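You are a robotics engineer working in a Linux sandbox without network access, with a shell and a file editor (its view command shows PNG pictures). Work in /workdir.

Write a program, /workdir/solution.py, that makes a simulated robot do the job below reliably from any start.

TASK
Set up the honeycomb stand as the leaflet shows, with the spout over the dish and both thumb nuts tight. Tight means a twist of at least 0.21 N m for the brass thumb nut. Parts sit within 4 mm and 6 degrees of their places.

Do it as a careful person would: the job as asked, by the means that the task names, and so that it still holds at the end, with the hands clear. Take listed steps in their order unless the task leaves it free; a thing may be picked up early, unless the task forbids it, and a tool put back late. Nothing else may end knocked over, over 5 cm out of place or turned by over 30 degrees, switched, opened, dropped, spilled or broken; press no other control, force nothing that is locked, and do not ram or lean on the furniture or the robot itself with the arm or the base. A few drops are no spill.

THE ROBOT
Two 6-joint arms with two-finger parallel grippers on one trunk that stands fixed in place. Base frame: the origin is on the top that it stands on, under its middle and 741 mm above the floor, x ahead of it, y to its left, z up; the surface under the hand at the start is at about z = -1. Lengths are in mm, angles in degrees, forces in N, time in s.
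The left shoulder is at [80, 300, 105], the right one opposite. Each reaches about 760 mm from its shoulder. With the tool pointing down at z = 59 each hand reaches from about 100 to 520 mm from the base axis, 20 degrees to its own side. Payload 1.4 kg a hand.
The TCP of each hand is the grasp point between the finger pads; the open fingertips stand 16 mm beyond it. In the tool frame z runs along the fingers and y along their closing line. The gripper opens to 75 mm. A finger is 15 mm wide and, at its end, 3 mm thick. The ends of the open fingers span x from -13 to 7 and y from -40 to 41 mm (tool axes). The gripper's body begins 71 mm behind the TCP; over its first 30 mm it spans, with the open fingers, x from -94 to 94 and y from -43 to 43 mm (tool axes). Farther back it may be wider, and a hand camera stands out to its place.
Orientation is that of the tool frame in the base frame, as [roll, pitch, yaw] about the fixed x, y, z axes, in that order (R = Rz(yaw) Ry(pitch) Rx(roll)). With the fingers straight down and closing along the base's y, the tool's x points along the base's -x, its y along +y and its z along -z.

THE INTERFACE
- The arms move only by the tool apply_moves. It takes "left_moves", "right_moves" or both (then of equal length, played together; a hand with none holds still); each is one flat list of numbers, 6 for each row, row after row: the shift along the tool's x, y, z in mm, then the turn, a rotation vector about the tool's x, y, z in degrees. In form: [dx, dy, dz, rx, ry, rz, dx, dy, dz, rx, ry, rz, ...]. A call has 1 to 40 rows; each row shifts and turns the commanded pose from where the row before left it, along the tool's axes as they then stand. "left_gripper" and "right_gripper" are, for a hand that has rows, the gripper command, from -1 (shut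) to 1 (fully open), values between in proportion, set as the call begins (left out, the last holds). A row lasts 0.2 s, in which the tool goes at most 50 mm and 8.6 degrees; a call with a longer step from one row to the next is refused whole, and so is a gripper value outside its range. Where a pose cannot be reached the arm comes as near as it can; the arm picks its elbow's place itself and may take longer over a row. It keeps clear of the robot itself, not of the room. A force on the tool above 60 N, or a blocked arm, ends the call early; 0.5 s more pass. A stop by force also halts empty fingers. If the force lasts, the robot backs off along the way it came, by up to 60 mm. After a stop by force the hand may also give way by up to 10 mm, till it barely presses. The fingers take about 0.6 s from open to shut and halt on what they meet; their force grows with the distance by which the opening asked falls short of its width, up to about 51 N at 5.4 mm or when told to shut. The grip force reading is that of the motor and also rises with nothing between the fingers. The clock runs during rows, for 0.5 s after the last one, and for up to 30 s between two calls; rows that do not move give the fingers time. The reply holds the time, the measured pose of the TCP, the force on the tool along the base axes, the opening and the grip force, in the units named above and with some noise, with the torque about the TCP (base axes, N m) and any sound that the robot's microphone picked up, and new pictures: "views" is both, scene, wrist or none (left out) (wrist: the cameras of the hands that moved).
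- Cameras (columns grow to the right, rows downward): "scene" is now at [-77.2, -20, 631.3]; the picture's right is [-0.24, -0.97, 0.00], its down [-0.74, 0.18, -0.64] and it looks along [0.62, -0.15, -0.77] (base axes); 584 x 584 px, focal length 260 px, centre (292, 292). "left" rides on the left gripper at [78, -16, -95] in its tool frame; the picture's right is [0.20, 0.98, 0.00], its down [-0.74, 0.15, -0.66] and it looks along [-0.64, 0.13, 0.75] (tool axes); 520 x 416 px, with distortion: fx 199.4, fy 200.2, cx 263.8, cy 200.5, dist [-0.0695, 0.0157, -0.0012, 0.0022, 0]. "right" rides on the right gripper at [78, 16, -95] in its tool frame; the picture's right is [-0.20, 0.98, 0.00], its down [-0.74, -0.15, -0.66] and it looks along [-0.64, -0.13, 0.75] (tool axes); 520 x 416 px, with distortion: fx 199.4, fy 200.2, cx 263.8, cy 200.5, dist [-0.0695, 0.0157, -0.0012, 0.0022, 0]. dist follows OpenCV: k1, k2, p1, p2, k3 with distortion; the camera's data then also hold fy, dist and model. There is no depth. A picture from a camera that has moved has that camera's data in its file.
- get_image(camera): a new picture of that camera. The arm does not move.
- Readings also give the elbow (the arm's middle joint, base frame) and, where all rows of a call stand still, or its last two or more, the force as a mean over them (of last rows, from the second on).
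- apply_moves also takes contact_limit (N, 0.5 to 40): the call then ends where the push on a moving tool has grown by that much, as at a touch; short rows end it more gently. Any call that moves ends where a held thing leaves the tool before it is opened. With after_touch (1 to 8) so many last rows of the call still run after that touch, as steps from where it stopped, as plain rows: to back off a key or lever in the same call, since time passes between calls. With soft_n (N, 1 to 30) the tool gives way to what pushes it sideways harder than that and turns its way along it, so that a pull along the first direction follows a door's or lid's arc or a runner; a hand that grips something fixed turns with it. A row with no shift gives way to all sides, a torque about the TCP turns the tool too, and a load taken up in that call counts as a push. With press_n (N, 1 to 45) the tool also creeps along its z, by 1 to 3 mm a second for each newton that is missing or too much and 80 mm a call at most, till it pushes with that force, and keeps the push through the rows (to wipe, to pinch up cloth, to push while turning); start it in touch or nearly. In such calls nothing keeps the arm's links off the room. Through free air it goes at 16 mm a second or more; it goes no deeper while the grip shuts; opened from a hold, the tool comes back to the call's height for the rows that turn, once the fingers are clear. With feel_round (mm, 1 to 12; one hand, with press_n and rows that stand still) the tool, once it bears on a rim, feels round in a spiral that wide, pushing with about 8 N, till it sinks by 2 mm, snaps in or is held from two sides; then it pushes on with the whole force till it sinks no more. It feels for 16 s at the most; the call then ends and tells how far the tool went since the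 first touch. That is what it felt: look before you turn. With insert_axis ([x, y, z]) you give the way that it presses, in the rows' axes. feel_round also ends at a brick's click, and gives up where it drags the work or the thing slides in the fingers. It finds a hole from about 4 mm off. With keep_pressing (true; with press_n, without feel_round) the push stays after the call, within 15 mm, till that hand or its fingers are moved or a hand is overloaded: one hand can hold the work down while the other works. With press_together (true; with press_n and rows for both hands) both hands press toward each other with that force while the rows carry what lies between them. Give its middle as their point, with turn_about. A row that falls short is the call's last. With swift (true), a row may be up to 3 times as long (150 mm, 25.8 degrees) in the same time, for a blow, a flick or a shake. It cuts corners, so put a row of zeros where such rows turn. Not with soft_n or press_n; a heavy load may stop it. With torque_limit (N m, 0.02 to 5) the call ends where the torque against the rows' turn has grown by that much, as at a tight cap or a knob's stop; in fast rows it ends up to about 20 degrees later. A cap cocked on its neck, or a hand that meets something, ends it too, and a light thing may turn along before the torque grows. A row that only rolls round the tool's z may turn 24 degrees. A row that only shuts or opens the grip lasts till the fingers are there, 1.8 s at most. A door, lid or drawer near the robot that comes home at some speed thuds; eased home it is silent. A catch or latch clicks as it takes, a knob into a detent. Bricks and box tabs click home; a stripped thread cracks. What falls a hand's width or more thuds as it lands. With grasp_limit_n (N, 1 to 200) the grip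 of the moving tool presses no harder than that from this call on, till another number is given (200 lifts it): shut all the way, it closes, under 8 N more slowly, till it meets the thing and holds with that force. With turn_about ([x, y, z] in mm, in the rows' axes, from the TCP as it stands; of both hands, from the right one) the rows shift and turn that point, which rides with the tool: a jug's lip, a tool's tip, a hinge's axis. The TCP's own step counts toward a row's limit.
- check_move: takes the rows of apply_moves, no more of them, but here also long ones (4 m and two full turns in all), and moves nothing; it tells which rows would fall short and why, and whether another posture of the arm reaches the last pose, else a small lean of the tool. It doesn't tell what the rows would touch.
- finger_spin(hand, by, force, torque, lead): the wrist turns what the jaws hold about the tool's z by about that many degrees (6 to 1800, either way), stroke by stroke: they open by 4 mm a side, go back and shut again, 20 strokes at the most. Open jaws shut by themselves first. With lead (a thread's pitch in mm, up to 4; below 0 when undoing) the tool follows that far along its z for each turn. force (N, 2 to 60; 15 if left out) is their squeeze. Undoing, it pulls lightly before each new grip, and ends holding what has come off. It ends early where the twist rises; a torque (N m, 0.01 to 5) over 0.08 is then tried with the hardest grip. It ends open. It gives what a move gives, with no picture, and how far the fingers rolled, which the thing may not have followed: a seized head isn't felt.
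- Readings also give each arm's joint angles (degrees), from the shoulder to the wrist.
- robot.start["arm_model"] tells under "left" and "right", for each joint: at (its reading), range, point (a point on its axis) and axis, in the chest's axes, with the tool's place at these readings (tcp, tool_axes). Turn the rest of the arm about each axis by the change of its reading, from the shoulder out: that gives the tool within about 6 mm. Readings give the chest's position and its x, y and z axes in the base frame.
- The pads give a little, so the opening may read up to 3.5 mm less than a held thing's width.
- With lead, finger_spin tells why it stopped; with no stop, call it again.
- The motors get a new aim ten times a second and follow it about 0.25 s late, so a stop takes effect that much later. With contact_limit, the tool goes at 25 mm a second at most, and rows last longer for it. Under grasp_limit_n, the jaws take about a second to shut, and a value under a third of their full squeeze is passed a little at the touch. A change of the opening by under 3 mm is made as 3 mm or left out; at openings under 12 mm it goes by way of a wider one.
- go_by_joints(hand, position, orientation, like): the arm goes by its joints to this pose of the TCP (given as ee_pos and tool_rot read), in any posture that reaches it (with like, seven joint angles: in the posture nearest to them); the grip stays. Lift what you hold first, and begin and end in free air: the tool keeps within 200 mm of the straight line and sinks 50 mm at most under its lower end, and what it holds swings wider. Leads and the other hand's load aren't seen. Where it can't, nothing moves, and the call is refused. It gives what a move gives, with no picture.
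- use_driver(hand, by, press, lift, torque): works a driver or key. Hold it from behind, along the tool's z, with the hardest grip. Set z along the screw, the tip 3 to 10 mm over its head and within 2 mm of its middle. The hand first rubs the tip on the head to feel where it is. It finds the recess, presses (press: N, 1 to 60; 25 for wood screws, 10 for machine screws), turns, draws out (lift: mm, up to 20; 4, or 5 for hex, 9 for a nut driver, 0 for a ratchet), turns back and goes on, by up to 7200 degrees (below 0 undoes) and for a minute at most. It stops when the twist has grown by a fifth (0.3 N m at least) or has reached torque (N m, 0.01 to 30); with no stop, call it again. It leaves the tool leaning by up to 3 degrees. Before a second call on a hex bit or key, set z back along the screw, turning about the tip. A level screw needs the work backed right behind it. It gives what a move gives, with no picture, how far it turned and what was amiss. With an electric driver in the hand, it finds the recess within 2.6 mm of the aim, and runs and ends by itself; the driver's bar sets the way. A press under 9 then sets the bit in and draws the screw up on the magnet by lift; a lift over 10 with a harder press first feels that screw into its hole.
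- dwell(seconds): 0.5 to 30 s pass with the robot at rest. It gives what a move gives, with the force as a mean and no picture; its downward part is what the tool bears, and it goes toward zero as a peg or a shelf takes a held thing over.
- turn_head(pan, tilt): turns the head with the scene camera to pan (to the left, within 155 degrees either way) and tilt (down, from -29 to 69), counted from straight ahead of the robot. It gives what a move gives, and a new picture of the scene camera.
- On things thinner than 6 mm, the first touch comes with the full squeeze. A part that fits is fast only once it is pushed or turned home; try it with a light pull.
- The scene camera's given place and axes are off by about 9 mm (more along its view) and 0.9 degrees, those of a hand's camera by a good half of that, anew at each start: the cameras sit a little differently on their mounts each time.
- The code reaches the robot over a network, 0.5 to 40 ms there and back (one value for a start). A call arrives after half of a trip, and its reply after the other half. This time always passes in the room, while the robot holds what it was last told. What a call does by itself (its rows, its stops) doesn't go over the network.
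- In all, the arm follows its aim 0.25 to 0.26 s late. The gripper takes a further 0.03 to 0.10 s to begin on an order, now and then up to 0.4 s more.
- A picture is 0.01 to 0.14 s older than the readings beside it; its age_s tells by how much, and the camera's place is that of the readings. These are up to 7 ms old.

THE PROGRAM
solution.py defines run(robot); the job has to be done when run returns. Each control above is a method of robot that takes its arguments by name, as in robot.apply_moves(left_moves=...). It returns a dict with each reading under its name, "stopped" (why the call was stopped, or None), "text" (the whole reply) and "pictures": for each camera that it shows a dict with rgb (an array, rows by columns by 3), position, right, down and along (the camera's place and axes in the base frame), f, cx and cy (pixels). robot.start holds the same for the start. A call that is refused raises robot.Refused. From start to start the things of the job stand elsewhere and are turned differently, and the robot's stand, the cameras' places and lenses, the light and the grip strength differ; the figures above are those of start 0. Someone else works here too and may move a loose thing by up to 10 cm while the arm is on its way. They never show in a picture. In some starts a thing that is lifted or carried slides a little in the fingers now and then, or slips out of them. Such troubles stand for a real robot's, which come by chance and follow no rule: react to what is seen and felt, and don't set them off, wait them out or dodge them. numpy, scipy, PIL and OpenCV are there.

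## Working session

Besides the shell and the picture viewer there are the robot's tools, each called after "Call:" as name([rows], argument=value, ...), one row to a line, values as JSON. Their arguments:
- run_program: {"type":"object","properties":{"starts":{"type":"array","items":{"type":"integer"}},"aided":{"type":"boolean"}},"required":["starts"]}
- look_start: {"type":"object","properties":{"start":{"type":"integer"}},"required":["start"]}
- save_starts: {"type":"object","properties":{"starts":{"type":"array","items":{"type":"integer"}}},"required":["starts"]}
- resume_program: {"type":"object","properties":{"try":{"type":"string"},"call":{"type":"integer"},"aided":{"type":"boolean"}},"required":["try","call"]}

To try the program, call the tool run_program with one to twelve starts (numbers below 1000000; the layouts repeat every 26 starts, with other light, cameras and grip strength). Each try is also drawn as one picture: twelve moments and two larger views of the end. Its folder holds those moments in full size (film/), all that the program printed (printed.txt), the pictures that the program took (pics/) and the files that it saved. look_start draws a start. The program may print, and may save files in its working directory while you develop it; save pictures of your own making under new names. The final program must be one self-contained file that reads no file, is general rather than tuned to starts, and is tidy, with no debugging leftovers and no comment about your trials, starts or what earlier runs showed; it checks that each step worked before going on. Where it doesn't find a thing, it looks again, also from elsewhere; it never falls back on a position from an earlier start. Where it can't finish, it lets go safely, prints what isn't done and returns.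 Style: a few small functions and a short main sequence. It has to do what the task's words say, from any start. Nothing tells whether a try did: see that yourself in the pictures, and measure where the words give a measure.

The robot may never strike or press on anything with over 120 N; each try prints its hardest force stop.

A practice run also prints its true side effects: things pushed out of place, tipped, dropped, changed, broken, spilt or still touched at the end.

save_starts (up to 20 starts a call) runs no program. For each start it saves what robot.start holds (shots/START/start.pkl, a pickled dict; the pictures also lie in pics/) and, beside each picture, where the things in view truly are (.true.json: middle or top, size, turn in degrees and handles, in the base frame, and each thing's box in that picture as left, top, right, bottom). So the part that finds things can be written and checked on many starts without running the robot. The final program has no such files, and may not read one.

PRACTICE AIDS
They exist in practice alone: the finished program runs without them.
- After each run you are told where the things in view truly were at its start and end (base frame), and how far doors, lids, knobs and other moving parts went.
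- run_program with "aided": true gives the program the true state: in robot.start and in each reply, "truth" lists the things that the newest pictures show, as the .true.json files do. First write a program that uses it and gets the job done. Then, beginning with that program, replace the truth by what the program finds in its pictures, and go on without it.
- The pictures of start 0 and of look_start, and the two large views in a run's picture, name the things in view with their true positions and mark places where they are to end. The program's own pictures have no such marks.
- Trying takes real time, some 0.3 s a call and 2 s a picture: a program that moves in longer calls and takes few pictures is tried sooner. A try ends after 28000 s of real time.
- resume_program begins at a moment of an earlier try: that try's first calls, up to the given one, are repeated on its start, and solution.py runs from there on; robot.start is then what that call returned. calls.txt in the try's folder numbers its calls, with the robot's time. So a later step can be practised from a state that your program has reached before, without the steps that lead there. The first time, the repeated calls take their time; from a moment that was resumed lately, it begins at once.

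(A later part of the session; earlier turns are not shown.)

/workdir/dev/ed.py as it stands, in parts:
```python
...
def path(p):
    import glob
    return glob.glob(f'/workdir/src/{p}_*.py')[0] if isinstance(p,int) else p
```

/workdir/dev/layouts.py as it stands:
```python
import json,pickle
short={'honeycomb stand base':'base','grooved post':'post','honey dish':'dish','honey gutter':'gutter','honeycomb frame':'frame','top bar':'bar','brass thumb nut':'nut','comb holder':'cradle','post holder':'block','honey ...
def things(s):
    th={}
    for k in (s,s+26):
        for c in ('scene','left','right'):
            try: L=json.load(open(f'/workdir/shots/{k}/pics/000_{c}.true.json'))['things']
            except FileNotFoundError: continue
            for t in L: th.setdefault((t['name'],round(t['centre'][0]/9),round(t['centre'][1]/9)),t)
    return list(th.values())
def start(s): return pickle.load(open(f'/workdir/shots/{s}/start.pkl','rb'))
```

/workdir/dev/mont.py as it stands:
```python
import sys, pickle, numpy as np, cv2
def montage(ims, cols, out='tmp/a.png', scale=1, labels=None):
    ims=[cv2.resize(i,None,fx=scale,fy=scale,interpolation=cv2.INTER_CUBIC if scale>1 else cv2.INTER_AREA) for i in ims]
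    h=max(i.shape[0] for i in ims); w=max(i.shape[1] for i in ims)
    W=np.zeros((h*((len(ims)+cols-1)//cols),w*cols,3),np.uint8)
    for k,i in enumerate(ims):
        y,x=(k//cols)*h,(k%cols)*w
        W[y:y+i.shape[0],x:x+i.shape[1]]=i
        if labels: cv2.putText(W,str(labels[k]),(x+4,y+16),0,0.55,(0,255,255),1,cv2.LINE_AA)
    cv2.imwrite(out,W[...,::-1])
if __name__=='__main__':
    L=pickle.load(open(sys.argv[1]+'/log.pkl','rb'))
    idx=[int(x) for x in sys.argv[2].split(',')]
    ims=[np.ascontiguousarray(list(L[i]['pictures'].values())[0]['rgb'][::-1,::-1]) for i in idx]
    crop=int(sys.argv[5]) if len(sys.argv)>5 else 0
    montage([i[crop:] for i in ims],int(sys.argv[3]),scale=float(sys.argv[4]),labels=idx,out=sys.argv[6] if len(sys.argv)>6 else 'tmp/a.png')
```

```bash
cd /workdir && awk '$2>2150 && $2<2900' runs/050_start328/calls.txt | awk '{printf "%s:%s:%s ", $1,$2,substr($4,1,1)} END {print ""}'; ls runs/050_start328/pics/*.png | sed 's|.*/||' | sort -n | awk -F_ '$1>480 && $1<800' | tr '\n' ' '
```

```text
802:2151.6:a 803:2152.3:a 804:2159.6:a 805:2166.2:a 806:2166.9:a 807:2169.1:a 808:2170.2:a 809:2171.3:a 810:2172.3:a 811:2173.2:a 812:2174.9:a 813:2175.7:a 814:2180.0:a 815:2181.3:t 816:2185.4:a 817:2186.2:a 818:2190.3:a 819:2191.3:a 820:2192.0:a 821:2193.8:a 822:2201.3:a 823:2205.5:a 824:2206.2:g 825:2207.0:g 826:2212.6:a 827:2218.1:a 828:2219.2:t 829:2222.9:a 830:2223.7:a 831:2229.0:a 832:2229.7:a 833:2234.3:a 834:2235.0:a 835:2240.4:a 836:2241.1:a 837:2243.8:a 838:2244.6:a 839:2249.6:a 840:2254.3:a 841:2255.1:a 842:2261.4:a 843:2262.2:a 844:2267.1:a 845:2267.8:a 846:2273.6:a 847:2279.3:a 848:2280.1:a 849:2282.6:a 850:2283.3:a 851:2286.3:a 852:2287.0:a 853:2288.4:t 854:2292.5:a 855:2293.2:a 856:2298.6:a 857:2299.3:a 858:2303.9:a 859:2304.6:a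 860:2310.1:a 861:2310.8:a 862:2313.5:a 863:2314.3:a 864:2319.2:a 865:2323.9:a 866:2324.7:a 867:2331.0:a 868:2331.8:a 869:2336.7:a 870:2337.4:a 871:2343.2:a 872:2348.9:a 873:2349.7:a 874:2352.2:a 875:2352.9:a 876:2355.9:a 877:2356.6:a 878:2358.2:t 879:2370.9:a 880:2374.4:a 881:2378.0:a 882:2378.7:a 883:2380.1:a 884:2381.0:a 885:2381.9:a 886:2383.4:a 887:2385.1:a 888:2385.8:a 889:2386.6:a 890:2394.4:a 891:2400.1:a 892:2400.8:a 893:2408.4:a 894:2409.2:a 895:2413.7:a 896:2414.4:a 897:2419.3:a 898:2420.0:a 899:2428.8:a 900:2435.0:a 901:2435.8:a 902:2442.8:a 903:2443.6:a 904:2445.8:a 905:2446.9:a 906:2448.1:a 907:2449.0:a 908:2449.9:a 909:2451.7:a 910:2452.4:a 911:2459.5:a 912:2465.8:a 913:2467.2:t 914:2471.3:a 915:2472.1:a 916:2477.4:a 917:2478.1:a 918:2482.7:a 919:2483.4:a 920:2488.8:a 921:2489.5:a 922:2492.2:a 923:2493.0:a 924:2497.9:a 925:2502.7:a 926:2503.4:a 927:2509.8:a 928:2510.5:a 929:2515.4:a 930:2516.2:a 931:2521.9:a 932:2527.6:a 933:2528.4:a 934:2530.9:a 935:2531.7:a 936:2534.8:a 937:2535.5:a 938:2536.9:t 939:2541.8:a 940:2542.5:a 941:2547.9:a 942:2548.6:a 943:2553.2:a 944:2553.9:a 945:2559.2:a 946:2560.0:a 947:2562.7:a 948:2563.5:a 949:2568.4:a 950:2573.1:a 951:2573.9:a 952:2580.2:a 953:2581.0:a 954:2585.9:a 955:2586.6:a 956:2592.4:a 957:2598.1:a 958:2598.8:a 959:2601.4:a 960:2602.1:a 961:2605.1:a 962:2605.8:a 963:2607.4:t 964:2620.7:a 965:2624.9:a 966:2629.1:a 967:2629.8:a 968:2631.2:a 969:2632.4:a 970:2633.3:a 971:2634.3:a 972:2636.2:a 973:2636.9:a 974:2637.7:a 975:2646.8:a 976:2647.5:a 977:2655.4:a 978:2656.2:a 979:2659.8:a 980:2660.5:a 981:2664.7:a 982:2665.4:a 983:2674.7:a 984:2680.5:a 985:2685.1:a 986:2685.8:a 987:2693.8:a 988:2694.5:a 989:2698.2:a 990:2699.7:a 991:2701.2:a 992:2702.2:a 993:2703.1:a 994:2704.8:a 995:2705.6:a 996:2711.5:a 997:2716.7:a 998:2718.0:t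 999:2722.1:a 1000:2722.9:a 1001:2728.2:a 1002:2728.9:a 1003:2733.5:a 1004:2734.2:a 1005:2739.6:a 1006:2740.3:a 1007:2743.1:a 1008:2743.8:a 1009:2748.7:a 1010:2753.7:a 1011:2754.4:a 1012:2760.8:a 1013:2761.5:a 1014:2766.4:a 1015:2767.2:a 1016:2773.1:a 1017:2778.9:a 1018:2779.6:a 1019:2782.1:a 1020:2782.9:a 1021:2785.8:a 1022:2786.6:a 1023:2787.9:t 1024:2792.6:a 1025:2793.4:a 1026:2798.7:a 1027:2799.4:a 1028:2804.0:a 1029:2804.7:a 1030:2810.1:a 1031:2810.8:a 1032:2813.5:a 1033:2814.3:a 1034:2819.2:a 1035:2824.0:a 1036:2824.7:a 1037:2831.0:a 1038:2831.8:a 1039:2836.8:a 1040:2837.6:a 1041:2843.3:a 1042:2849.0:a 1043:2849.8:a 1044:2852.3:a 1045:2853.1:a 1046:2856.0:a 1047:2856.7:a 1048:2858.3:t 1049:2871.2:a 1050:2874.6:a 1051:2878.2:a 1052:2878.9:a 1053:2880.1:a 1054:2881.0:a 1055:2881.7:a 1056:2882.8:a 1057:2884.6:a 1058:2885.3:a 1059:2886.1:a 1060:2895.7:a 1061:2896.4:a 
484_left.png 491_left.png 493_left.png 496_right.png 498_right.png 502_right.png 519_right.png 521_right.png 662_left.png 664_left.png 675_scene.png 677_left.png 679_left.png 681_left.png 683_left.png 685_left.png 688_left.png 690_left.png 692_left.png 695_left.png 697_left.png 699_left.png 700_scene.png 702_right.png 704_right.png 706_right.png 708_right.png 710_right.png 713_right.png 715_right.png 717_right.png 720_right.png 722_right.png 724_right.png 725_scene.png 729_left.png 736_left.png 738_left.png 740_right.png 743_right.png 746_right.png 752_left.png 755_right.png 762_left.png 762_right.png 764_scene.png 766_left.png 768_left.png 770_left.png 772_left.png 774_left.png 785_scene.png 787_left.png 789_left.png 791_left.png 793_left.png 795_left.png 798_left.png 
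```

```bash
cd /workdir && cat dev/lib.py | head -60; cat dev/mk.sh
```

```text
import os; os.environ['OMP_NUM_THREADS']='1'; os.environ['OPENBLAS_NUM_THREADS']='1'
import glob,sys,pickle,time,types
sys.path.insert(0,'/workdir/dev')
for _f in sorted(glob.glob('/workdir/src/[0-9]*.py')): exec(compile(open(_f).read(),_f,'exec'))
from mont import montage
import layouts
np.set_printoptions(precision=2,suppress=True,linewidth=200)
NAMES={'honeycomb stand base':BASE,'grooved post':POST,'honey dish':DISH,'honey gutter':GUTTER,'honeycomb frame':FRAME,'top bar':BAR,'brass thumb nut':NUT,'comb holder':CRADLE,'post holder':BLOCK,'honeycomb stand leaflet':LEAFLET}
def true_things(L):
    out={}
    for t in L:
        if t['name'] in NAMES:
            sh=NAMES[t['name']]; T=pose(t['centre'][:2]+[6*(sh is FRAME)],Z*t['yaw'])@pose((0,49*(sh is LEAFLET),0))@sh.rests[int(t['tilt']==90)]
            if not any(o.shape is sh and norm((o.pose()-T)[:3,3])<5 for o in out): out[Thing(sh,T)]=1
    return list(out)
def load_survey(run):
    run='/workdir/runs/'+run
    if os.path.exists(run+'/survey.pkl'):
        room,views=pickle.load(open(run+'/survey.pkl','rb')); s=int(run.split('start')[1])%26
        for v in views: del v.png
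        return room,views,true_things([t for n,r in replies(run[14:]).items() if n<56 for t in r[2].get('truth',[])]+layouts.things(s))
    L=pickle.load(open(run+'/log.pkl','rb')); room=Room(types.SimpleNamespace(start=L[0])); views=[]
    for r in L:
        for a in room.arms: a.note(r)
        for c,p in r['pictures'].items():
            if r is not L[0] or c=='scene': views.append(View(p,room.arms,{a.hand:a for a in room.arms}.get(c),room.head))
    return room,views,true_things([t for r in L for t in r['truth']])
def yaw(T): return np.degrees(np.arctan2(T[1,0],T[0,0]))
def compare(things,truth):
    m=[min([o for o in truth if o.shape is t.shape] or [t],key=lambda o:norm(o.middle()-t.middle())) for t in things]
    cen=lambda L:np.array([t.middle()[:2]@(1,1j) for t in L]); a,b=cen(things),cen(m); ok=(abs(a-b)<25)&[t.shape not in(LEAFLET,PLATE) for t in things]
    r=((b[ok]-b[ok].mean())*np.conj(a[ok]-a[ok].mean())).sum(); sc=abs(r)/(abs(a[ok]-a[ok].mean())**2).sum(); r/=abs(r); e=(a-a[ok].mean())*r*sc+b[ok].mean()-b
    return sc,[(t,abs(d),(yaw(t.pose())+np.angle(r,1)-yaw(o.pose())+t.shape.period/2)%max(t.shape.period,1e-9)-t.shape.period/2) for t,o,d in zip(things,m,e)]
def draw(view,things,scale=2,scenery=()):
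    im=cv2.resize(view.rgb,None,fx=scale,fy=scale,interpolation=cv2.INTER_CUBIC); C=view.chain()[0]; B=view.blockers({*things,*scenery})
    for t in things:
        for u in outline(view,C,t.chain(view)[0],t.shape,B)[1]: cv2.circle(im,tuple(np.rint(((u+.5)*scale-.5)*16).astype(int).tolist()),14,(255,0,255) if isinstance(t.on,Arm) else (0,255,0),-1,cv2.LINE_AA,4)
    return im
def crop(view,things,at,size=110,scale=4,scenery=()):
    u,ok=view.project(apply(inv(view.chain()[0]),np.array([at],float))); im=draw(view,things,scale,scenery)
    return cv2.getRectSubPix(im,(size*scale,size*scale),tuple(np.clip(u[0],0,600)*scale))
exec(open('/workdir/dev/harness.py').read())
def load_fit(run,n): return pickle.load(open(f'/workdir/runs/{run}/fit_{n if "_" in str(n) else str(n)+"_0"}.pkl','rb'))
def replies(run):
    f=open(f'/workdir/runs/{run}/replies.pkl','rb'); out={}
    try:
        while 1: r=pickle.load(f); out[r[0]]=r[1:]
    except EOFError: return out
def show(run,ns,out='tmp/v.png',scale=1.3,cols=3,all_things=False,zoom=None):
    ims=[]
    for n in ns:
        room,views,things,tr,res=load_fit(run,n)
        for v in views:
            if zoom: im=crop(v,list(things),zoom[0](room,things),zoom[1],zoom[2],room.things)
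            else: im=draw(v,room.things if all_things else list(things),scale,room.things)
            cv2.putText(im,f'{n} {v.arm.hand if v.arm else "scene"}',(4,16),0,.6,(255,255,0),2); ims.append(im)
    sheet(ims,out,cols)
def sheet(ims,out='tmp/v.png',cols=3):
    h,w=max(i.shape[0] for i in ims),max(i.shape[1] for i in ims); cols=min(cols,len(ims)); M=np.zeros((h*-(-len(ims)//cols),w*cols,3),np.uint8)
    for k,i in enumerate(ims): M[k//cols*h:k//cols*h+i.shape[0],k%cols*w:k%cols*w+i.shape[1]]=i
#!/bin/bash
# dev/mk.sh exp.py : src + harness + experiment -> solution.py
cd /workdir; python3 - "$@" <<'P'
import glob,sys
files=sorted(glob.glob('src/[0-9]*.py'))+(['dev/harness.py']+sys.argv[1:] if sys.argv[1:] else [])
open('solution.py','w').write('\n\n'.join(open(f).read().strip()+'\n' for f in files))
P
python3 -m py_compile solution.py && wc -l solution.py
```

```bash
cd /workdir && cat > dev/pp.py <<'E'
import sys,glob,cv2,numpy as np,os
run,a,b=sys.argv[1],int(sys.argv[2]),int(sys.argv[3]); sc=float(sys.argv[4]) if len(sys.argv)>4 else .75; only=sys.argv[5] if len(sys.argv)>5 else ''
fs=sorted([f for f in glob.glob(f'runs/{run}/pics/*{only}.png') if a<=int(os.path.basename(f).split('_')[0])<=b],key=lambda f:int(os.path.basename(f).split('_')[0]))
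ims=[]
for f in fs:
    im=cv2.imread(f); im=cv2.resize(im,None,fx=sc*(416/584 if 'scene' in f and not only else 1),fy=sc*(416/584 if 'scene' in f and not only else 1),interpolation=cv2.INTER_AREA); cv2.putText(im,os.path.basename(f)[:-4],(4,16),0,.6,(0,255,255),2); ims.append(im)
h,w=max(i.shape[0] for i in ims),max(i.shape[1] for i in ims); cols=min(len(ims),1600//w); M=np.zeros((h*-(-len(ims)//cols),w*cols,3),np.uint8)
for k,i in enumerate(ims): M[k//cols*h:k//cols*h+i.shape[0],k%cols*w:k%cols*w+i.shape[1]]=i
cv2.imwrite('tmp/v.png',M); print(len(ims))
E
python dev/pp.py 050_start328 725 765
```

```text
12
```

View /workdir/tmp/v.png

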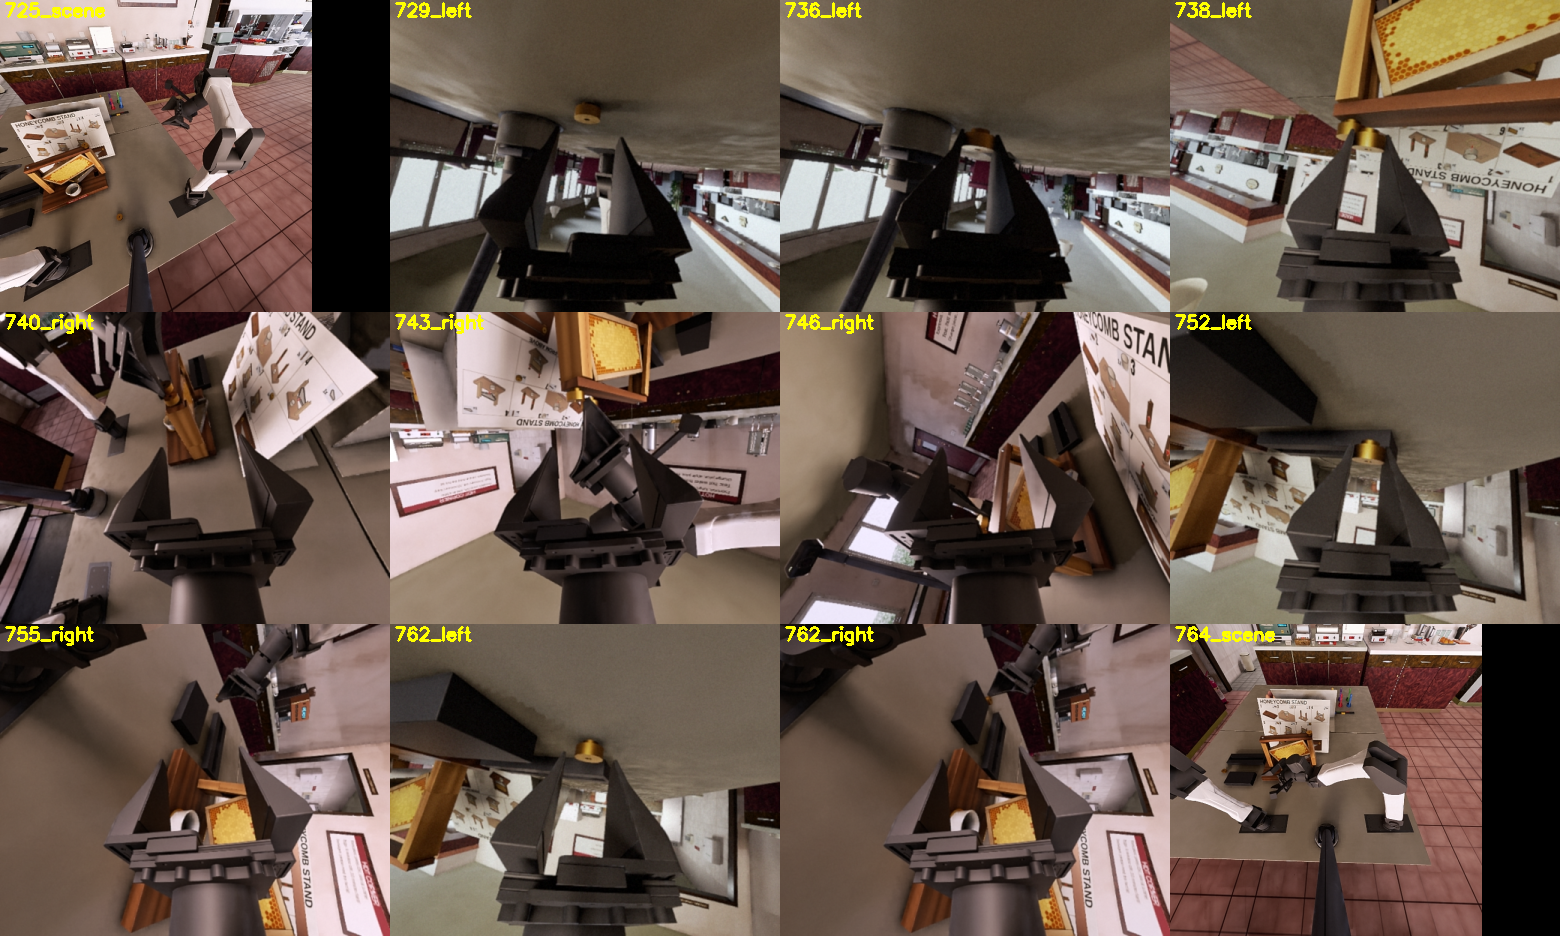

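```bash
cd /workdir && python dev/pp.py 050_start328 491 676; awk '$1>500 && $1<680' runs/050_start328/calls.txt | awk '{printf "%s:%.1f%s ", $1,$2-p,substr($4,1,1)=="a"?"":substr($4,1,1); p=$2} END {print ""}'
```

```text
10
501:1315.3 502:1.0 503:2.3 504:3.9 505:1.8 506:0.7 507:4.0 508:0.9 509:2.2 510:4.1 511:0.9 512:0.7 513:4.1 514:0.9 515:2.7 516:3.9 517:0.9 518:0.8 519:3.9 520:0.9 521:2.2 522:3.9 523:0.9 524:0.8 525:3.9 526:0.9 527:2.6 528:3.9 529:1.0 530:0.7 531:4.0 532:0.9 533:2.7 534:3.9 535:1.0 536:0.7 537:4.0 538:0.9 539:2.3 540:4.2 541:0.9 542:0.8 543:3.9 544:0.9 545:2.2 546:3.9 547:1.3 548:0.8 549:3.9 550:0.9 551:2.0 552:4.1 553:1.0 554:0.7 555:4.0 556:1.0 557:0.9 558:4.7 559:4.8 560:0.9 561:0.8 562:3.9 563:0.9 564:1.0 565:4.7 566:4.7 567:1.0 568:0.7 569:4.1 570:0.9 571:1.4 572:4.8 573:4.7 574:0.9 575:0.8 576:3.9 577:0.9 578:1.0 579:5.5 580:2.7 581:0.8g 582:0.7g 583:1.0 584:0.7 585:2.7 586:1.0 587:1.1 588:1.1 589:1.2 590:1.4 591:0.9 592:1.0 593:1.4 594:1.7 595:4.6 596:2.2 597:0.7g 598:0.7g 599:8.2 600:4.4 601:4.1 602:6.0 603:5.4 604:1.9 605:1.4 606:0.7 607:3.1 608:0.8 609:1.0 610:0.9 611:1.0 612:8.0 613:0.9 614:1.0 615:1.7 616:6.3 617:6.2 618:1.3t 619:4.1 620:0.7 621:5.4 622:0.7 623:4.6 624:0.7 625:5.4 626:0.7 627:2.8 628:0.7 629:4.9 630:4.8 631:0.7 632:6.4 633:0.7 634:4.9 635:0.8 636:5.7 637:5.9 638:0.7 639:2.5 640:0.8 641:3.1 642:0.8 643:1.3t 644:4.1 645:0.8 646:5.3 647:0.8 648:4.5 649:0.7 650:5.4 651:0.7 652:2.8 653:0.7 654:4.9 655:4.8 656:0.7 657:6.4 658:0.7 659:4.9 660:0.8 661:5.9 662:5.8 663:0.7 664:2.5 665:0.8 666:2.9 667:0.8 668:1.6t 669:23.6 670:5.6 671:5.5 672:0.8 673:1.1 674:1.0 675:0.9 676:0.9 677:1.8 678:0.7 679:0.7 
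```

View /workdir/tmp/v.png

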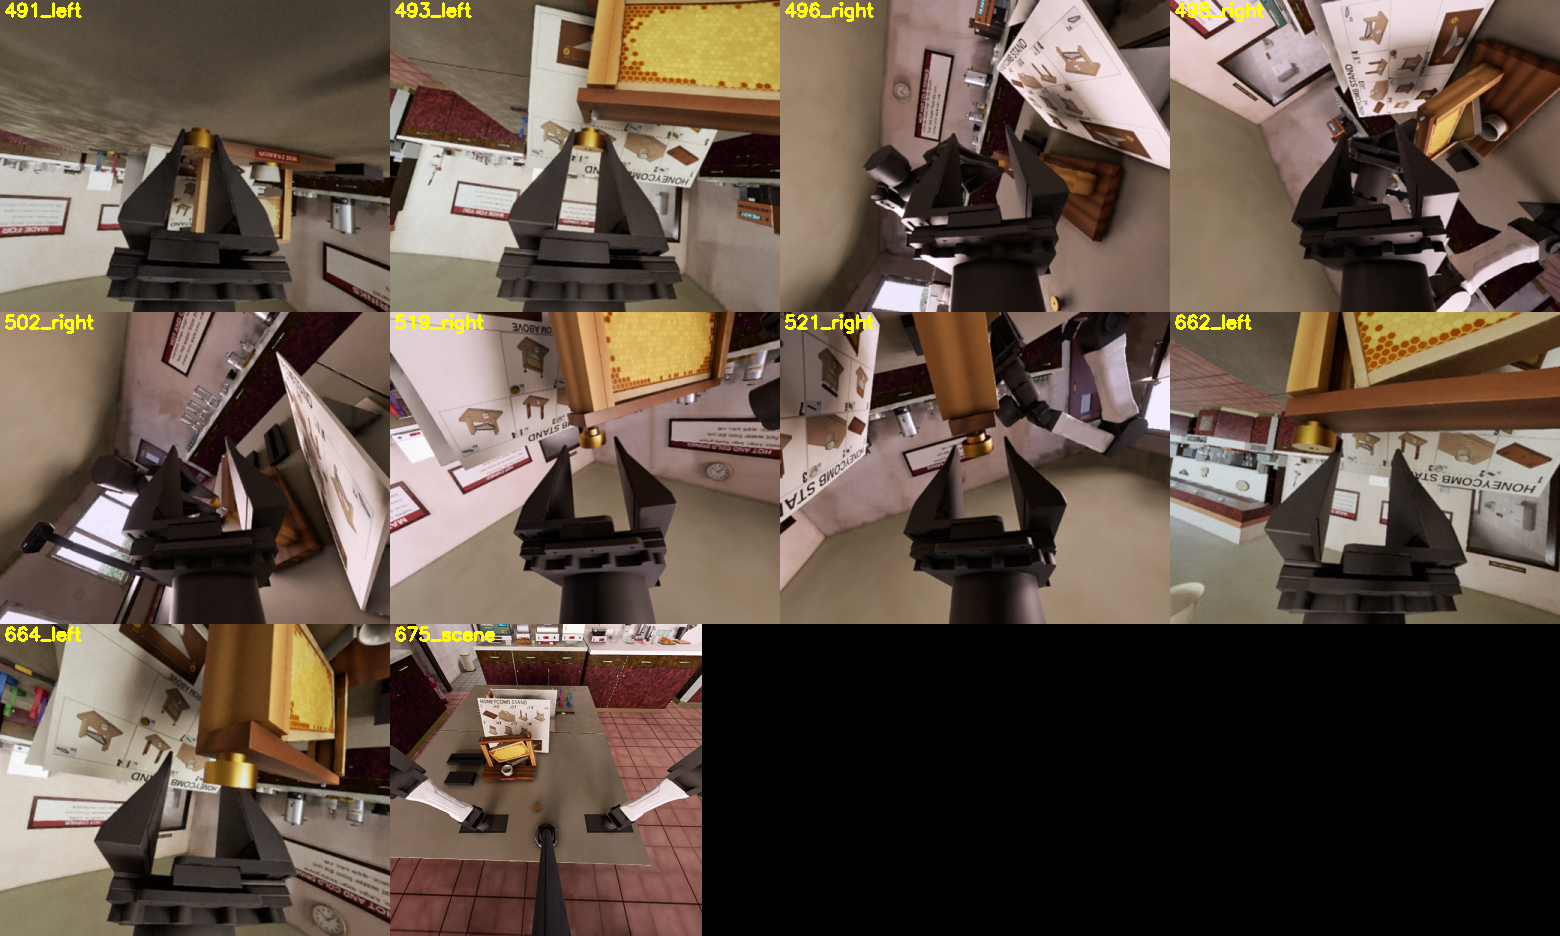

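```bash
cd /workdir && cat > solution.py <<'E'
def run(robot):
    print(robot.start["text"][:1500])
    r=robot.apply_moves(right_moves=[0]*6,left_moves=[0]*6,views="both")
    print(r["text"][:900])
    r=robot.apply_moves(right_moves=[0]*18)
    print(r["right_gripper_width"], r["right_grip_force"])
E
```

```text
(no output)
```

Call:
resume_program(try="050_start328", call=591, aided=true)

```text
start 328: the program ran to its end; ended at 1509 s after 2 calls; force stops 0; side effects: hc base is still touched; hc bar is still touched; picture: runs/051_start328/film.png
truly, at the start (base frame, mm): honeycomb stand base middle [395.0, 205.0, 17.0], turned -78.0 degrees; grooved post middle [558.0, 480.0, 104.0], turned -162.0 degrees; grooved post middle [234.0, 187.0, 104.0], turned 89.0 degrees; honey dish middle [273.0, -111.0, 17.0], turned 87.0 degrees; honey gutter middle [485.0, -233.0, 11.0], turned -112.0 degrees; honeycomb frame middle [459.0, 510.0, 56.0], turned -90.0 degrees; top bar middle [357.0, -119.0, 6.0], turned -96.0 degrees; brass thumb nut middle [131.0, 52.0, 8.0], turned -69.0 degrees; brass thumb nut middle [244.0, -11.0, 8.0], turned -55.0 degrees; post holder middle [307.0, 495.0, 14.0], turned -92.0 degrees; comb holder middle [459.0, 510.0, 11.0], turned -90.0 degrees; honeycomb stand leaflet middle [632.0, 189.0, 132.0], turned -93.0 degrees
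truly, at the end (base frame, mm): honeycomb stand base middle [395.0, 205.0, 17.0], turned -78.0 degrees; grooved post middle [401.0, 318.0, 113.0], turned -78.0 degrees; grooved post middle [446.0, 104.0, 113.0], turned 101.0 degrees; honey dish middle [354.0, 196.0, 44.0], turned -23.0 degrees; honey gutter middle [404.0, 206.0, 86.0], turned -78.0 degrees; honeycomb frame middle [424.0, 211.0, 147.0], turned 102.0 degrees; top bar middle [424.0, 210.0, 205.0], turned 103.0 degrees; brass thumb nut middle [131.0, 52.0, 8.0], turned -69.0 degrees; brass thumb nut middle [447.0, 100.0, 218.0], turned -100.0 degrees; post holder middle [307.0, 495.0, 14.0], turned -92.0 degrees; honeycomb stand leaflet middle [632.0, 189.0, 132.0], turned -93.0 degrees; comb holder middle [459.0, 510.0, 11.0], turned -90.0 degrees; egg pan leaflet middle [859.0, 139.0, 132.0], turned 88.0 degrees
time_s: 1506.8
left_ee_pos: [306.0, 325.5, 44.6]
left_tool_rot: [-161.5, 21.4, -130.5]
left_force: [-1.4, 0.6, 10.9]
left_mean force: [-1.41, 0.52, 10.38]
left_wrist_torque: [0.06, 0.09, 0.02]
left_gripper_width: 11.3
left_grip_force: 0.1
left_joint angles: [-13.6, -20.7, 0.0, 142.8, 30.0, 86.9, 33.2]
left_elbow: [-11.2, 283.0, 352.3]
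right_ee_pos: [444.0, 92.9, 228.0]
right_tool_rot: [179.9, 76.5, -78.0]
right_force: [-0.1, -0.6, 0.2]
right_mean force: [0.93, 0.58, 0.2]
right_wrist_torque: [0.01, -0.01, -0.01]
right_gripper_width: 35.1
right_grip_force: 54.6
right_joint angles: [30.5, 35.5, 0.0, 60.4, 31.2, 22.7, -34.9]
right_elbow: [209.0, -211.9, 320.1]
right joints allow a turn about the tool's z of: [150.0, -80.0]
chest position: [0.1, -0.1, 104.9]
chest axes: [[1.0, 0.0, 0.0001], [0.0, 1.0, 0.0001], [-0.0001, -0.0001, 1.0]]
head pan, tilt: [-25.0, 50.0]
time_s: 1507.6
left_ee_pos: [306.0, 325.5, 44.6]
left_tool_rot: [-161.5, 21.4, -130.5]
left_force: [-0.8, 1.2, 10.2]
left_mean force: [-1.22, 0.35, 10.31]
left_wrist_torque: [0.01, 0.09, 0.02]
left_gripper_width: 11.3
left_grip_force: 0.1
left_joint angles: [-13.6, -20.7, 0.0, 142.8, 30.0, 86.9, 33.2]
left_elbow: [-11.2, 283.0, 352.3]
right_ee_pos: [444.0, 92.9, 228.0]
right_tool_rot: [179.9, 76.5, -78.0]
right_force: [1.0, 0.6, 0.5]
right_mean force: [0.68, 0.14, 0.75]
right_wrist_torque: [-0.04, 0.01, -0.01]
right_gripper_width: 35.1
right_grip_force: 55.4
right_joint angles: [30.5, 35.5, 0.0, 60.4, 31.2, 22.7, -34.9]
right_elbow: [209.0, -211.9, 320.1]
left joints allow a turn about the tool's z of: [170.0, -90.0]
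right joints allow a turn about the tool's z of: [150.0, -80.0]
chest position: [0.1, -0.1, 104.9]
chest axes: [[1.0, 0.0, 0.0001], [0.0, 1.0, 0.0001], [-0.0001, -0.0001, 1.
35.1 55.3
```

```bash
cd /workdir && ls runs/051_start328/pics; python dev/pp.py 051_start328 0 2000 1.5; python - <<'E'
exec(open('dev/lib.py').read())
import inspect as I
E
grep -n -A14 "^def hand_spheres" src/*.py; grep -n -E "NUT|BAR" src/20_parts.py
```

```text
650_left.json
650_left.png
650_right.json
650_right.png
650_scene.json
650_scene.png
3
src/10_geometry.py:188:def hand_spheres(hand, opening):
src/10_geometry.py-189-    """Centres and radii of the hand in its tool frame, for (stacked) openings."""
src/10_geometry.py-190-    spheres = np.vstack([FINGER, FINGER * (1, -1, 1, 1), PALM, CAMERA * (1, SIDE[hand], 1, 1)])
src/10_geometry.py-191-    share = np.repeat((0.5, -0.5, 0), (len(FINGER), len(FINGER), len(PALM) + len(CAMERA)))
src/10_geometry.py-192-    return spheres[:, :3] + np.multiply.outer(opening, np.outer(share, Y)), spheres[:, 3]
src/10_geometry.py-193-
src/10_geometry.py-194-
src/10_geometry.py-195-def guard(hand, q, opening):
src/10_geometry.py-196-    """How far the hand is from where the robot stops it, short of the feet of the arms and the pole, and of its own upper arm."""
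src/10_geometry.py-197-    F, (centres, radii) = frames(hand, q), hand_spheres(hand, opening)
src/10_geometry.py-198-    centres = apply(F[..., 6, :, :], centres)
src/10_geometry.py-199-    gap = box_gaps(centres.reshape(-1, 3), *FEET).reshape(centres.shape[:-1]) - 30
src/10_geometry.py-200-    for k in (0, 1):
src/10_geometry.py-201-        for sphere in LIMBS[k]:
src/10_geometry.py-202-            gap = np.minimum(gap, norm(centres - apply(F[..., k, :, :], [sphere[:3]])) - sphere[3])
105:BAR = Shape("top bar", [box(-127, 127, -18, 18, 0, 12)],
109:NUT = Shape("thumb nut", drum(14, 5, 16) + drum(8, 0, 5),
113:for reversible in (FRAME, BAR):
121:CLARITY = {POST: 0.48, FRAME: 0.48, BAR: 0.46, GUTTER: 0.36, BASE: 0.33, DISH: 0.32, NUT: 0.3}  # the share of its edges that shows
```

View /workdir/tmp/v.png

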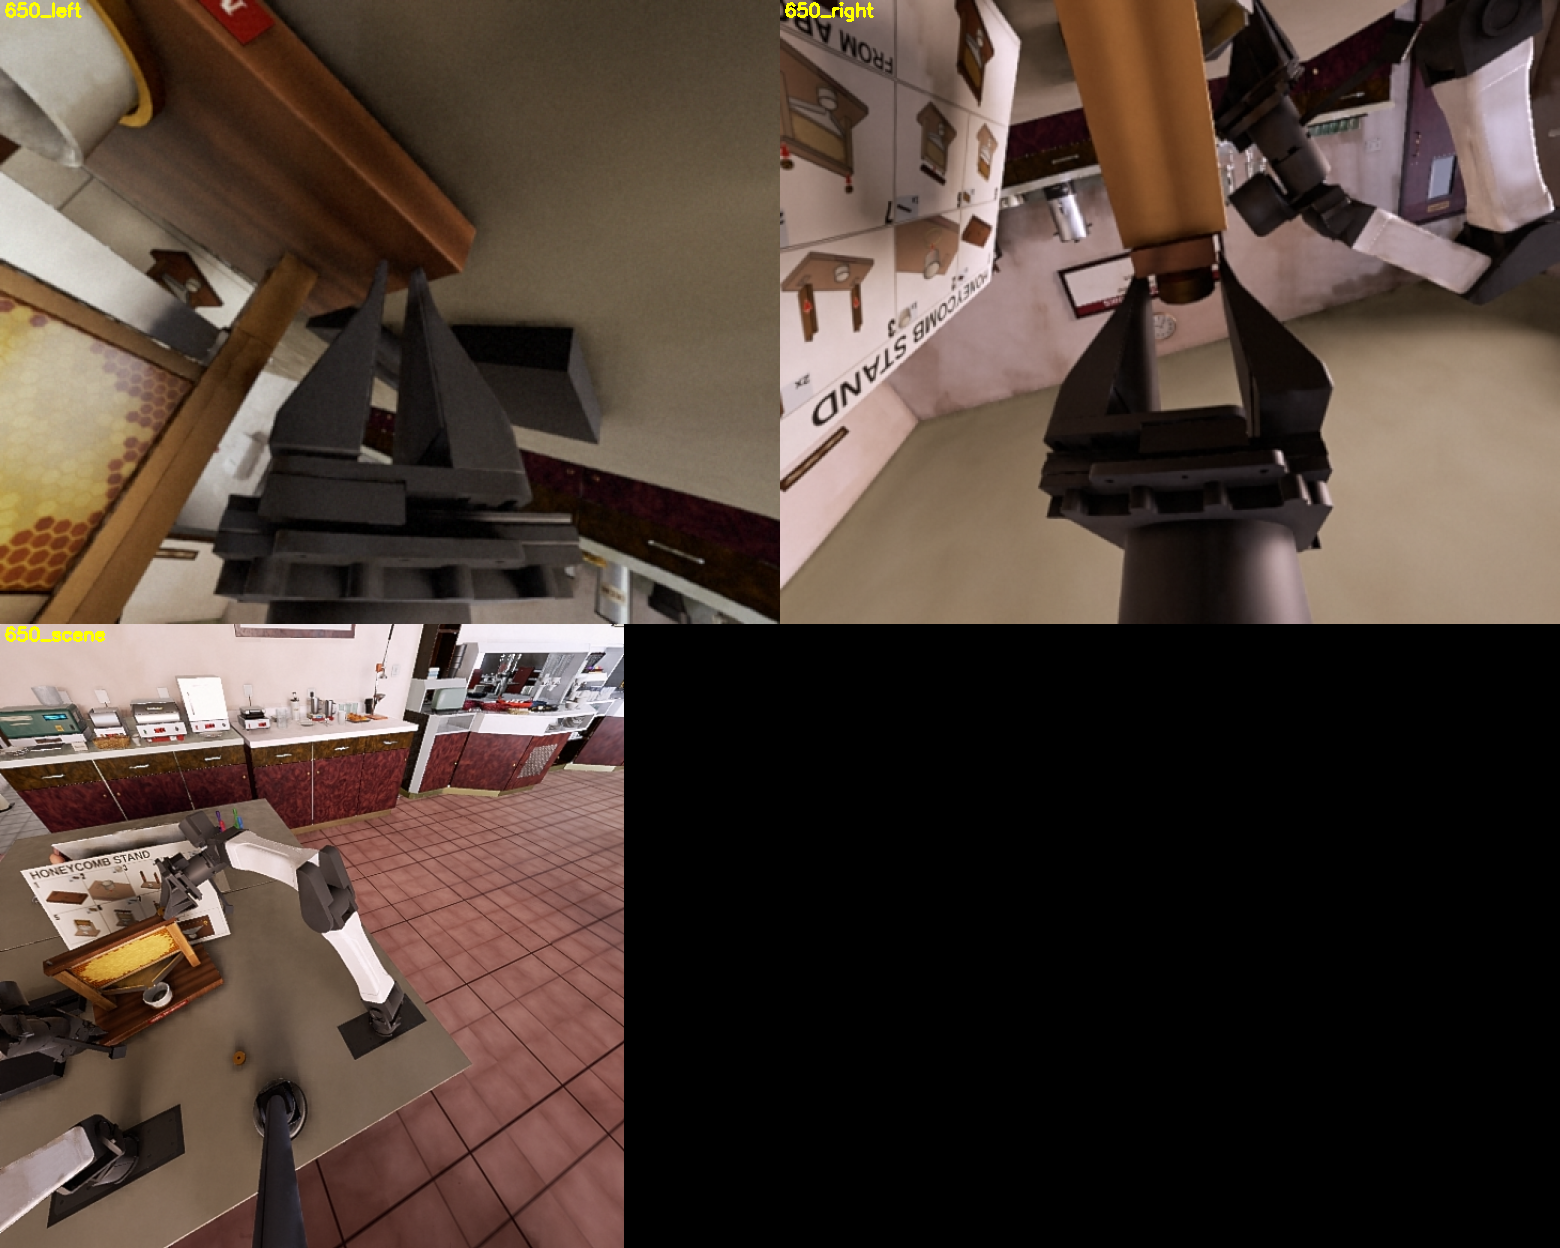

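```bash
cd /workdir && cat runs/050_start329/printed.txt; sed -n '/^def search/,$p' src/40_vision.py; grep -n -B3 -A25 "^PERCH" src/40_vision.py | head -90; ls runs/050_start329/pics/*.png | sed 's|.*/||; s|.png||; s|_left|l|; s|_right|r|; s|_scene|s|' | sort -n | awk '$1+0>400 && $1+0<900' | tr '\n' ' '
```

```text
thumb nut: stopped in row 18 (right hand): the held thing left the tool; the commanded pose is now the measured one
thumb nut: the thumb nut is not where it was
thumb nut: the thumb nut is not where it was
thumb nut: the thumb nut is not where it was
thumb nut: the fingers did not get hold of it
thumb nut: the thumb nut is not where it was
thumb nut: the fingers did not get hold of it
thumb nut: the thumb nut is not where it was
thumb nut: the thumb nut is not where it was
thumb nut: the thumb nut is not where it was
thumb nut: the fingers did not get hold of it
thumb nut: the thumb nut is not where it was
thumb nut: the fingers did not get hold of it
thumb nut: the thumb nut is not where it was
Not done (too many mishaps): thumb nut, thumb nut
def search(thing, views, scenery):
    """Puts a thing where it matches the views best. A spot where it was missed counts less."""
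    shape, overhead, was = thing.shape, overheads(views, scenery), thing.middle()
    usual = shifted(Z, 6 * (shape is FRAME))
    guesses = [(1.3 * (score + 0.5), T) for score, T in candidates(shape, usual, overhead, 24 if shape is POST else 6)]
    if shape is NUT:
        guesses += [(odds / 1.3, T @ way @ NUT.rests[1]) for odds, T in guesses[:2] for way in NUT.ways[::2]]
    guesses += [(score + 0.5, T) for rest in shape.rests[1:] for score, T in candidates(shape, rest, overhead, 4)]
    solid = [other for other in scenery if other is not thing.on and (other.shape, shape) != (CRADLE, FRAME)]
    if thing.missing and shape is not BASE:
        guesses += [(score + 0.4, T) for rest in shape.rests for score, T in candidates(shape, PERCH @ rest, overhead, 8)
                    if overlaps(Thing(shape, inv(PERCH) @ T), solid)]
    guesses += [(1.2 * max(odds for odds, _ in guesses), thing.pose())] * int(was[2] > 0)
    matches = [(0, True, thing.pose())]
    for odds, T in guesses:
        trial = lying(Thing(shape, T), 4, min(900 / norm(np.ptp(apply(T, shape.points), axis=0)[:2]), 20))
        if not overlaps(trial, solid):
            quality, stayed = fit(views, [trial], scenery)[0][0], norm(trial.middle() - was) < 8
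            matches.append((quality ** 2 * odds * (0.6 if thing.missing and stayed else 1), stayed, trial.pose()))
    stayed, T = best_of(matches)
    if not (stayed and thing.on):
        thing.put(T)
240-
241-
242-CELL = 4
243:PERCH = shifted(Z, 28)  # a thing that was dropped may lie on the base or on a holder
244-GRID = np.stack(np.meshgrid(np.arange(-80, 944, CELL), np.arange(-864, 864, CELL), [0], indexing="ij"), -1)[:, :, 0]
245-
246-
247-def overheads(views, scenery):
248-    """Gives a function: for a height, the tints and edge directions that the views agree on over the table."""
249-    prepared = []
250-    for view in views:
251-        C, (rows, cols) = view.chain()[0], view.rgb.shape[:2]
252-        rays = view.rays(np.mgrid[0:rows:4, 0:cols:4][::-1].reshape(2, -1).T + 1.5) @ C[:3, :3].T
253-        length = free_length(C[:3, 3], rays, *view.blockers(scenery))
254-        ground = C[:3, 3] + rays * C[2, 3] / np.maximum(-rays[:, 2:], 1e-3)
255-        bare = (length > 2000) & (np.abs(ground[:, 0] - 300) < 260) & (np.abs(ground[:, 1]) < 560)
256-        if bare.sum() > 50:
257-            rgb = (view.rgb + 8.0) / (np.median(view.rgb[::4, ::4].reshape(-1, 3)[bare], 0) + 8)
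258-            warm, light = np.clip(2 * np.log(rgb[..., 0] / rgb[..., 2]) - 0.25, 0, 1), np.log(rgb.mean(2))
259-            tints = np.dstack([warm, np.clip(2.5 * light - 0.3, 0, 1) * (1 - warm), np.clip(-1.6 * light - 0.3, 0, 1) * (1 - warm)])
260-            depth = cv2.resize(cv2.erode(np.float32(length).reshape(view.rgb[::4, ::4].shape[:2]), None), (cols, rows),
261-                               interpolation=cv2.INTER_NEAREST)
262-            prepared.append((view, np.float32(inv(C)), cv2.convertScaleAbs(np.dstack([255 * tints, depth / 6]))))
263-
264-    @functools.cache
265-    def overhead(z):
266-        tints, lines, count = 0, 0, 1.0
267-        for view, A, layers in prepared:
268-            points = apply(A, np.float32(GRID + z * Z))
403l 405l 407l 411l 413l 415l 416s 418r 420r 422r 424r 426r 429r 431r 433r 437r 439r 441r 442s 446r 449s 451l 453l 455l 457l 459l 462l 464l 466l 470l 472l 474l 475s 477r 479r 481r 483r 485r 488r 490r 492r 495r 498r 500r 501s 505r 512s 514l 516l 518l 520l 522l 525l 527l 529l 532l 534l 536l 537s 539r 541r 543r 545r 547r 550r 552r 554r 557r 559r 561r 562s 566r 569s 571l 573l 575l 577l 579l 582l 584l 586l 589l 591l 593l 594s 596r 598r 600r 602r 604r 607r 609r 611r 614r 616r 618r 619s 625r 636s 638l 640l 642l 644l 646l 649l 651l 653l 656l 658l 660l 661s 663r 665r 667r 669r 671r 674r 676r 678r 681r 683r 685r 686s 690r 693s 695l 697l 699l 701l 703l 706l 708l 710l 713l 715l 717l 718s 720r 722r 724r 726r 728r 731r 733r 735r 738r 740r 742r 743s 744s 746l 748l 750l 752l 754l 756l 758l 760l 762l 764l 766l 767s 769r 771r 773r 775r 777r 779r 781r 783r 785r 787r 789r 790s 796r 806s 808l 810l 812l 814l 816l 819l 821l 823l 826l 828l 830l 831s 833r 835r 837r 839r 841r 844r 846r 848r 851r 853r 855r 856s 860r 863s 865l 867l 869l 871l 873l 876l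 878l 880l 883l 885l 887l 888s 890r 892r 894r 896r 898r 
```

```bash
cd /workdir && cat > dev/pl.py <<'E'
import sys,glob,cv2,numpy as np,os
run,sc=sys.argv[1],float(sys.argv[2]); ims=[]
for n in sys.argv[3:]:
  for f in sorted(glob.glob(f'runs/{run}/pics/{int(n):03d}_*.png')):
    im=cv2.imread(f); k=sc*(416/584 if 'scene' in f else 1); im=cv2.resize(im,None,fx=k,fy=k,interpolation=cv2.INTER_AREA); cv2.putText(im,os.path.basename(f)[:-4],(4,16),0,.6,(0,255,255),2); ims.append(im)
h,w=max(i.shape[0] for i in ims),max(i.shape[1] for i in ims); cols=min(len(ims),1600//w); M=np.zeros((h*-(-len(ims)//cols),w*cols,3),np.uint8)
for k,i in enumerate(ims): M[k//cols*h:k//cols*h+i.shape[0],k%cols*w:k%cols*w+i.shape[1]]=i
cv2.imwrite('tmp/v.png',M); print(len(ims))
E
python dev/pl.py 050_start329 1 446 449 505 566 625 690 796 860 451
```

```text
9
```

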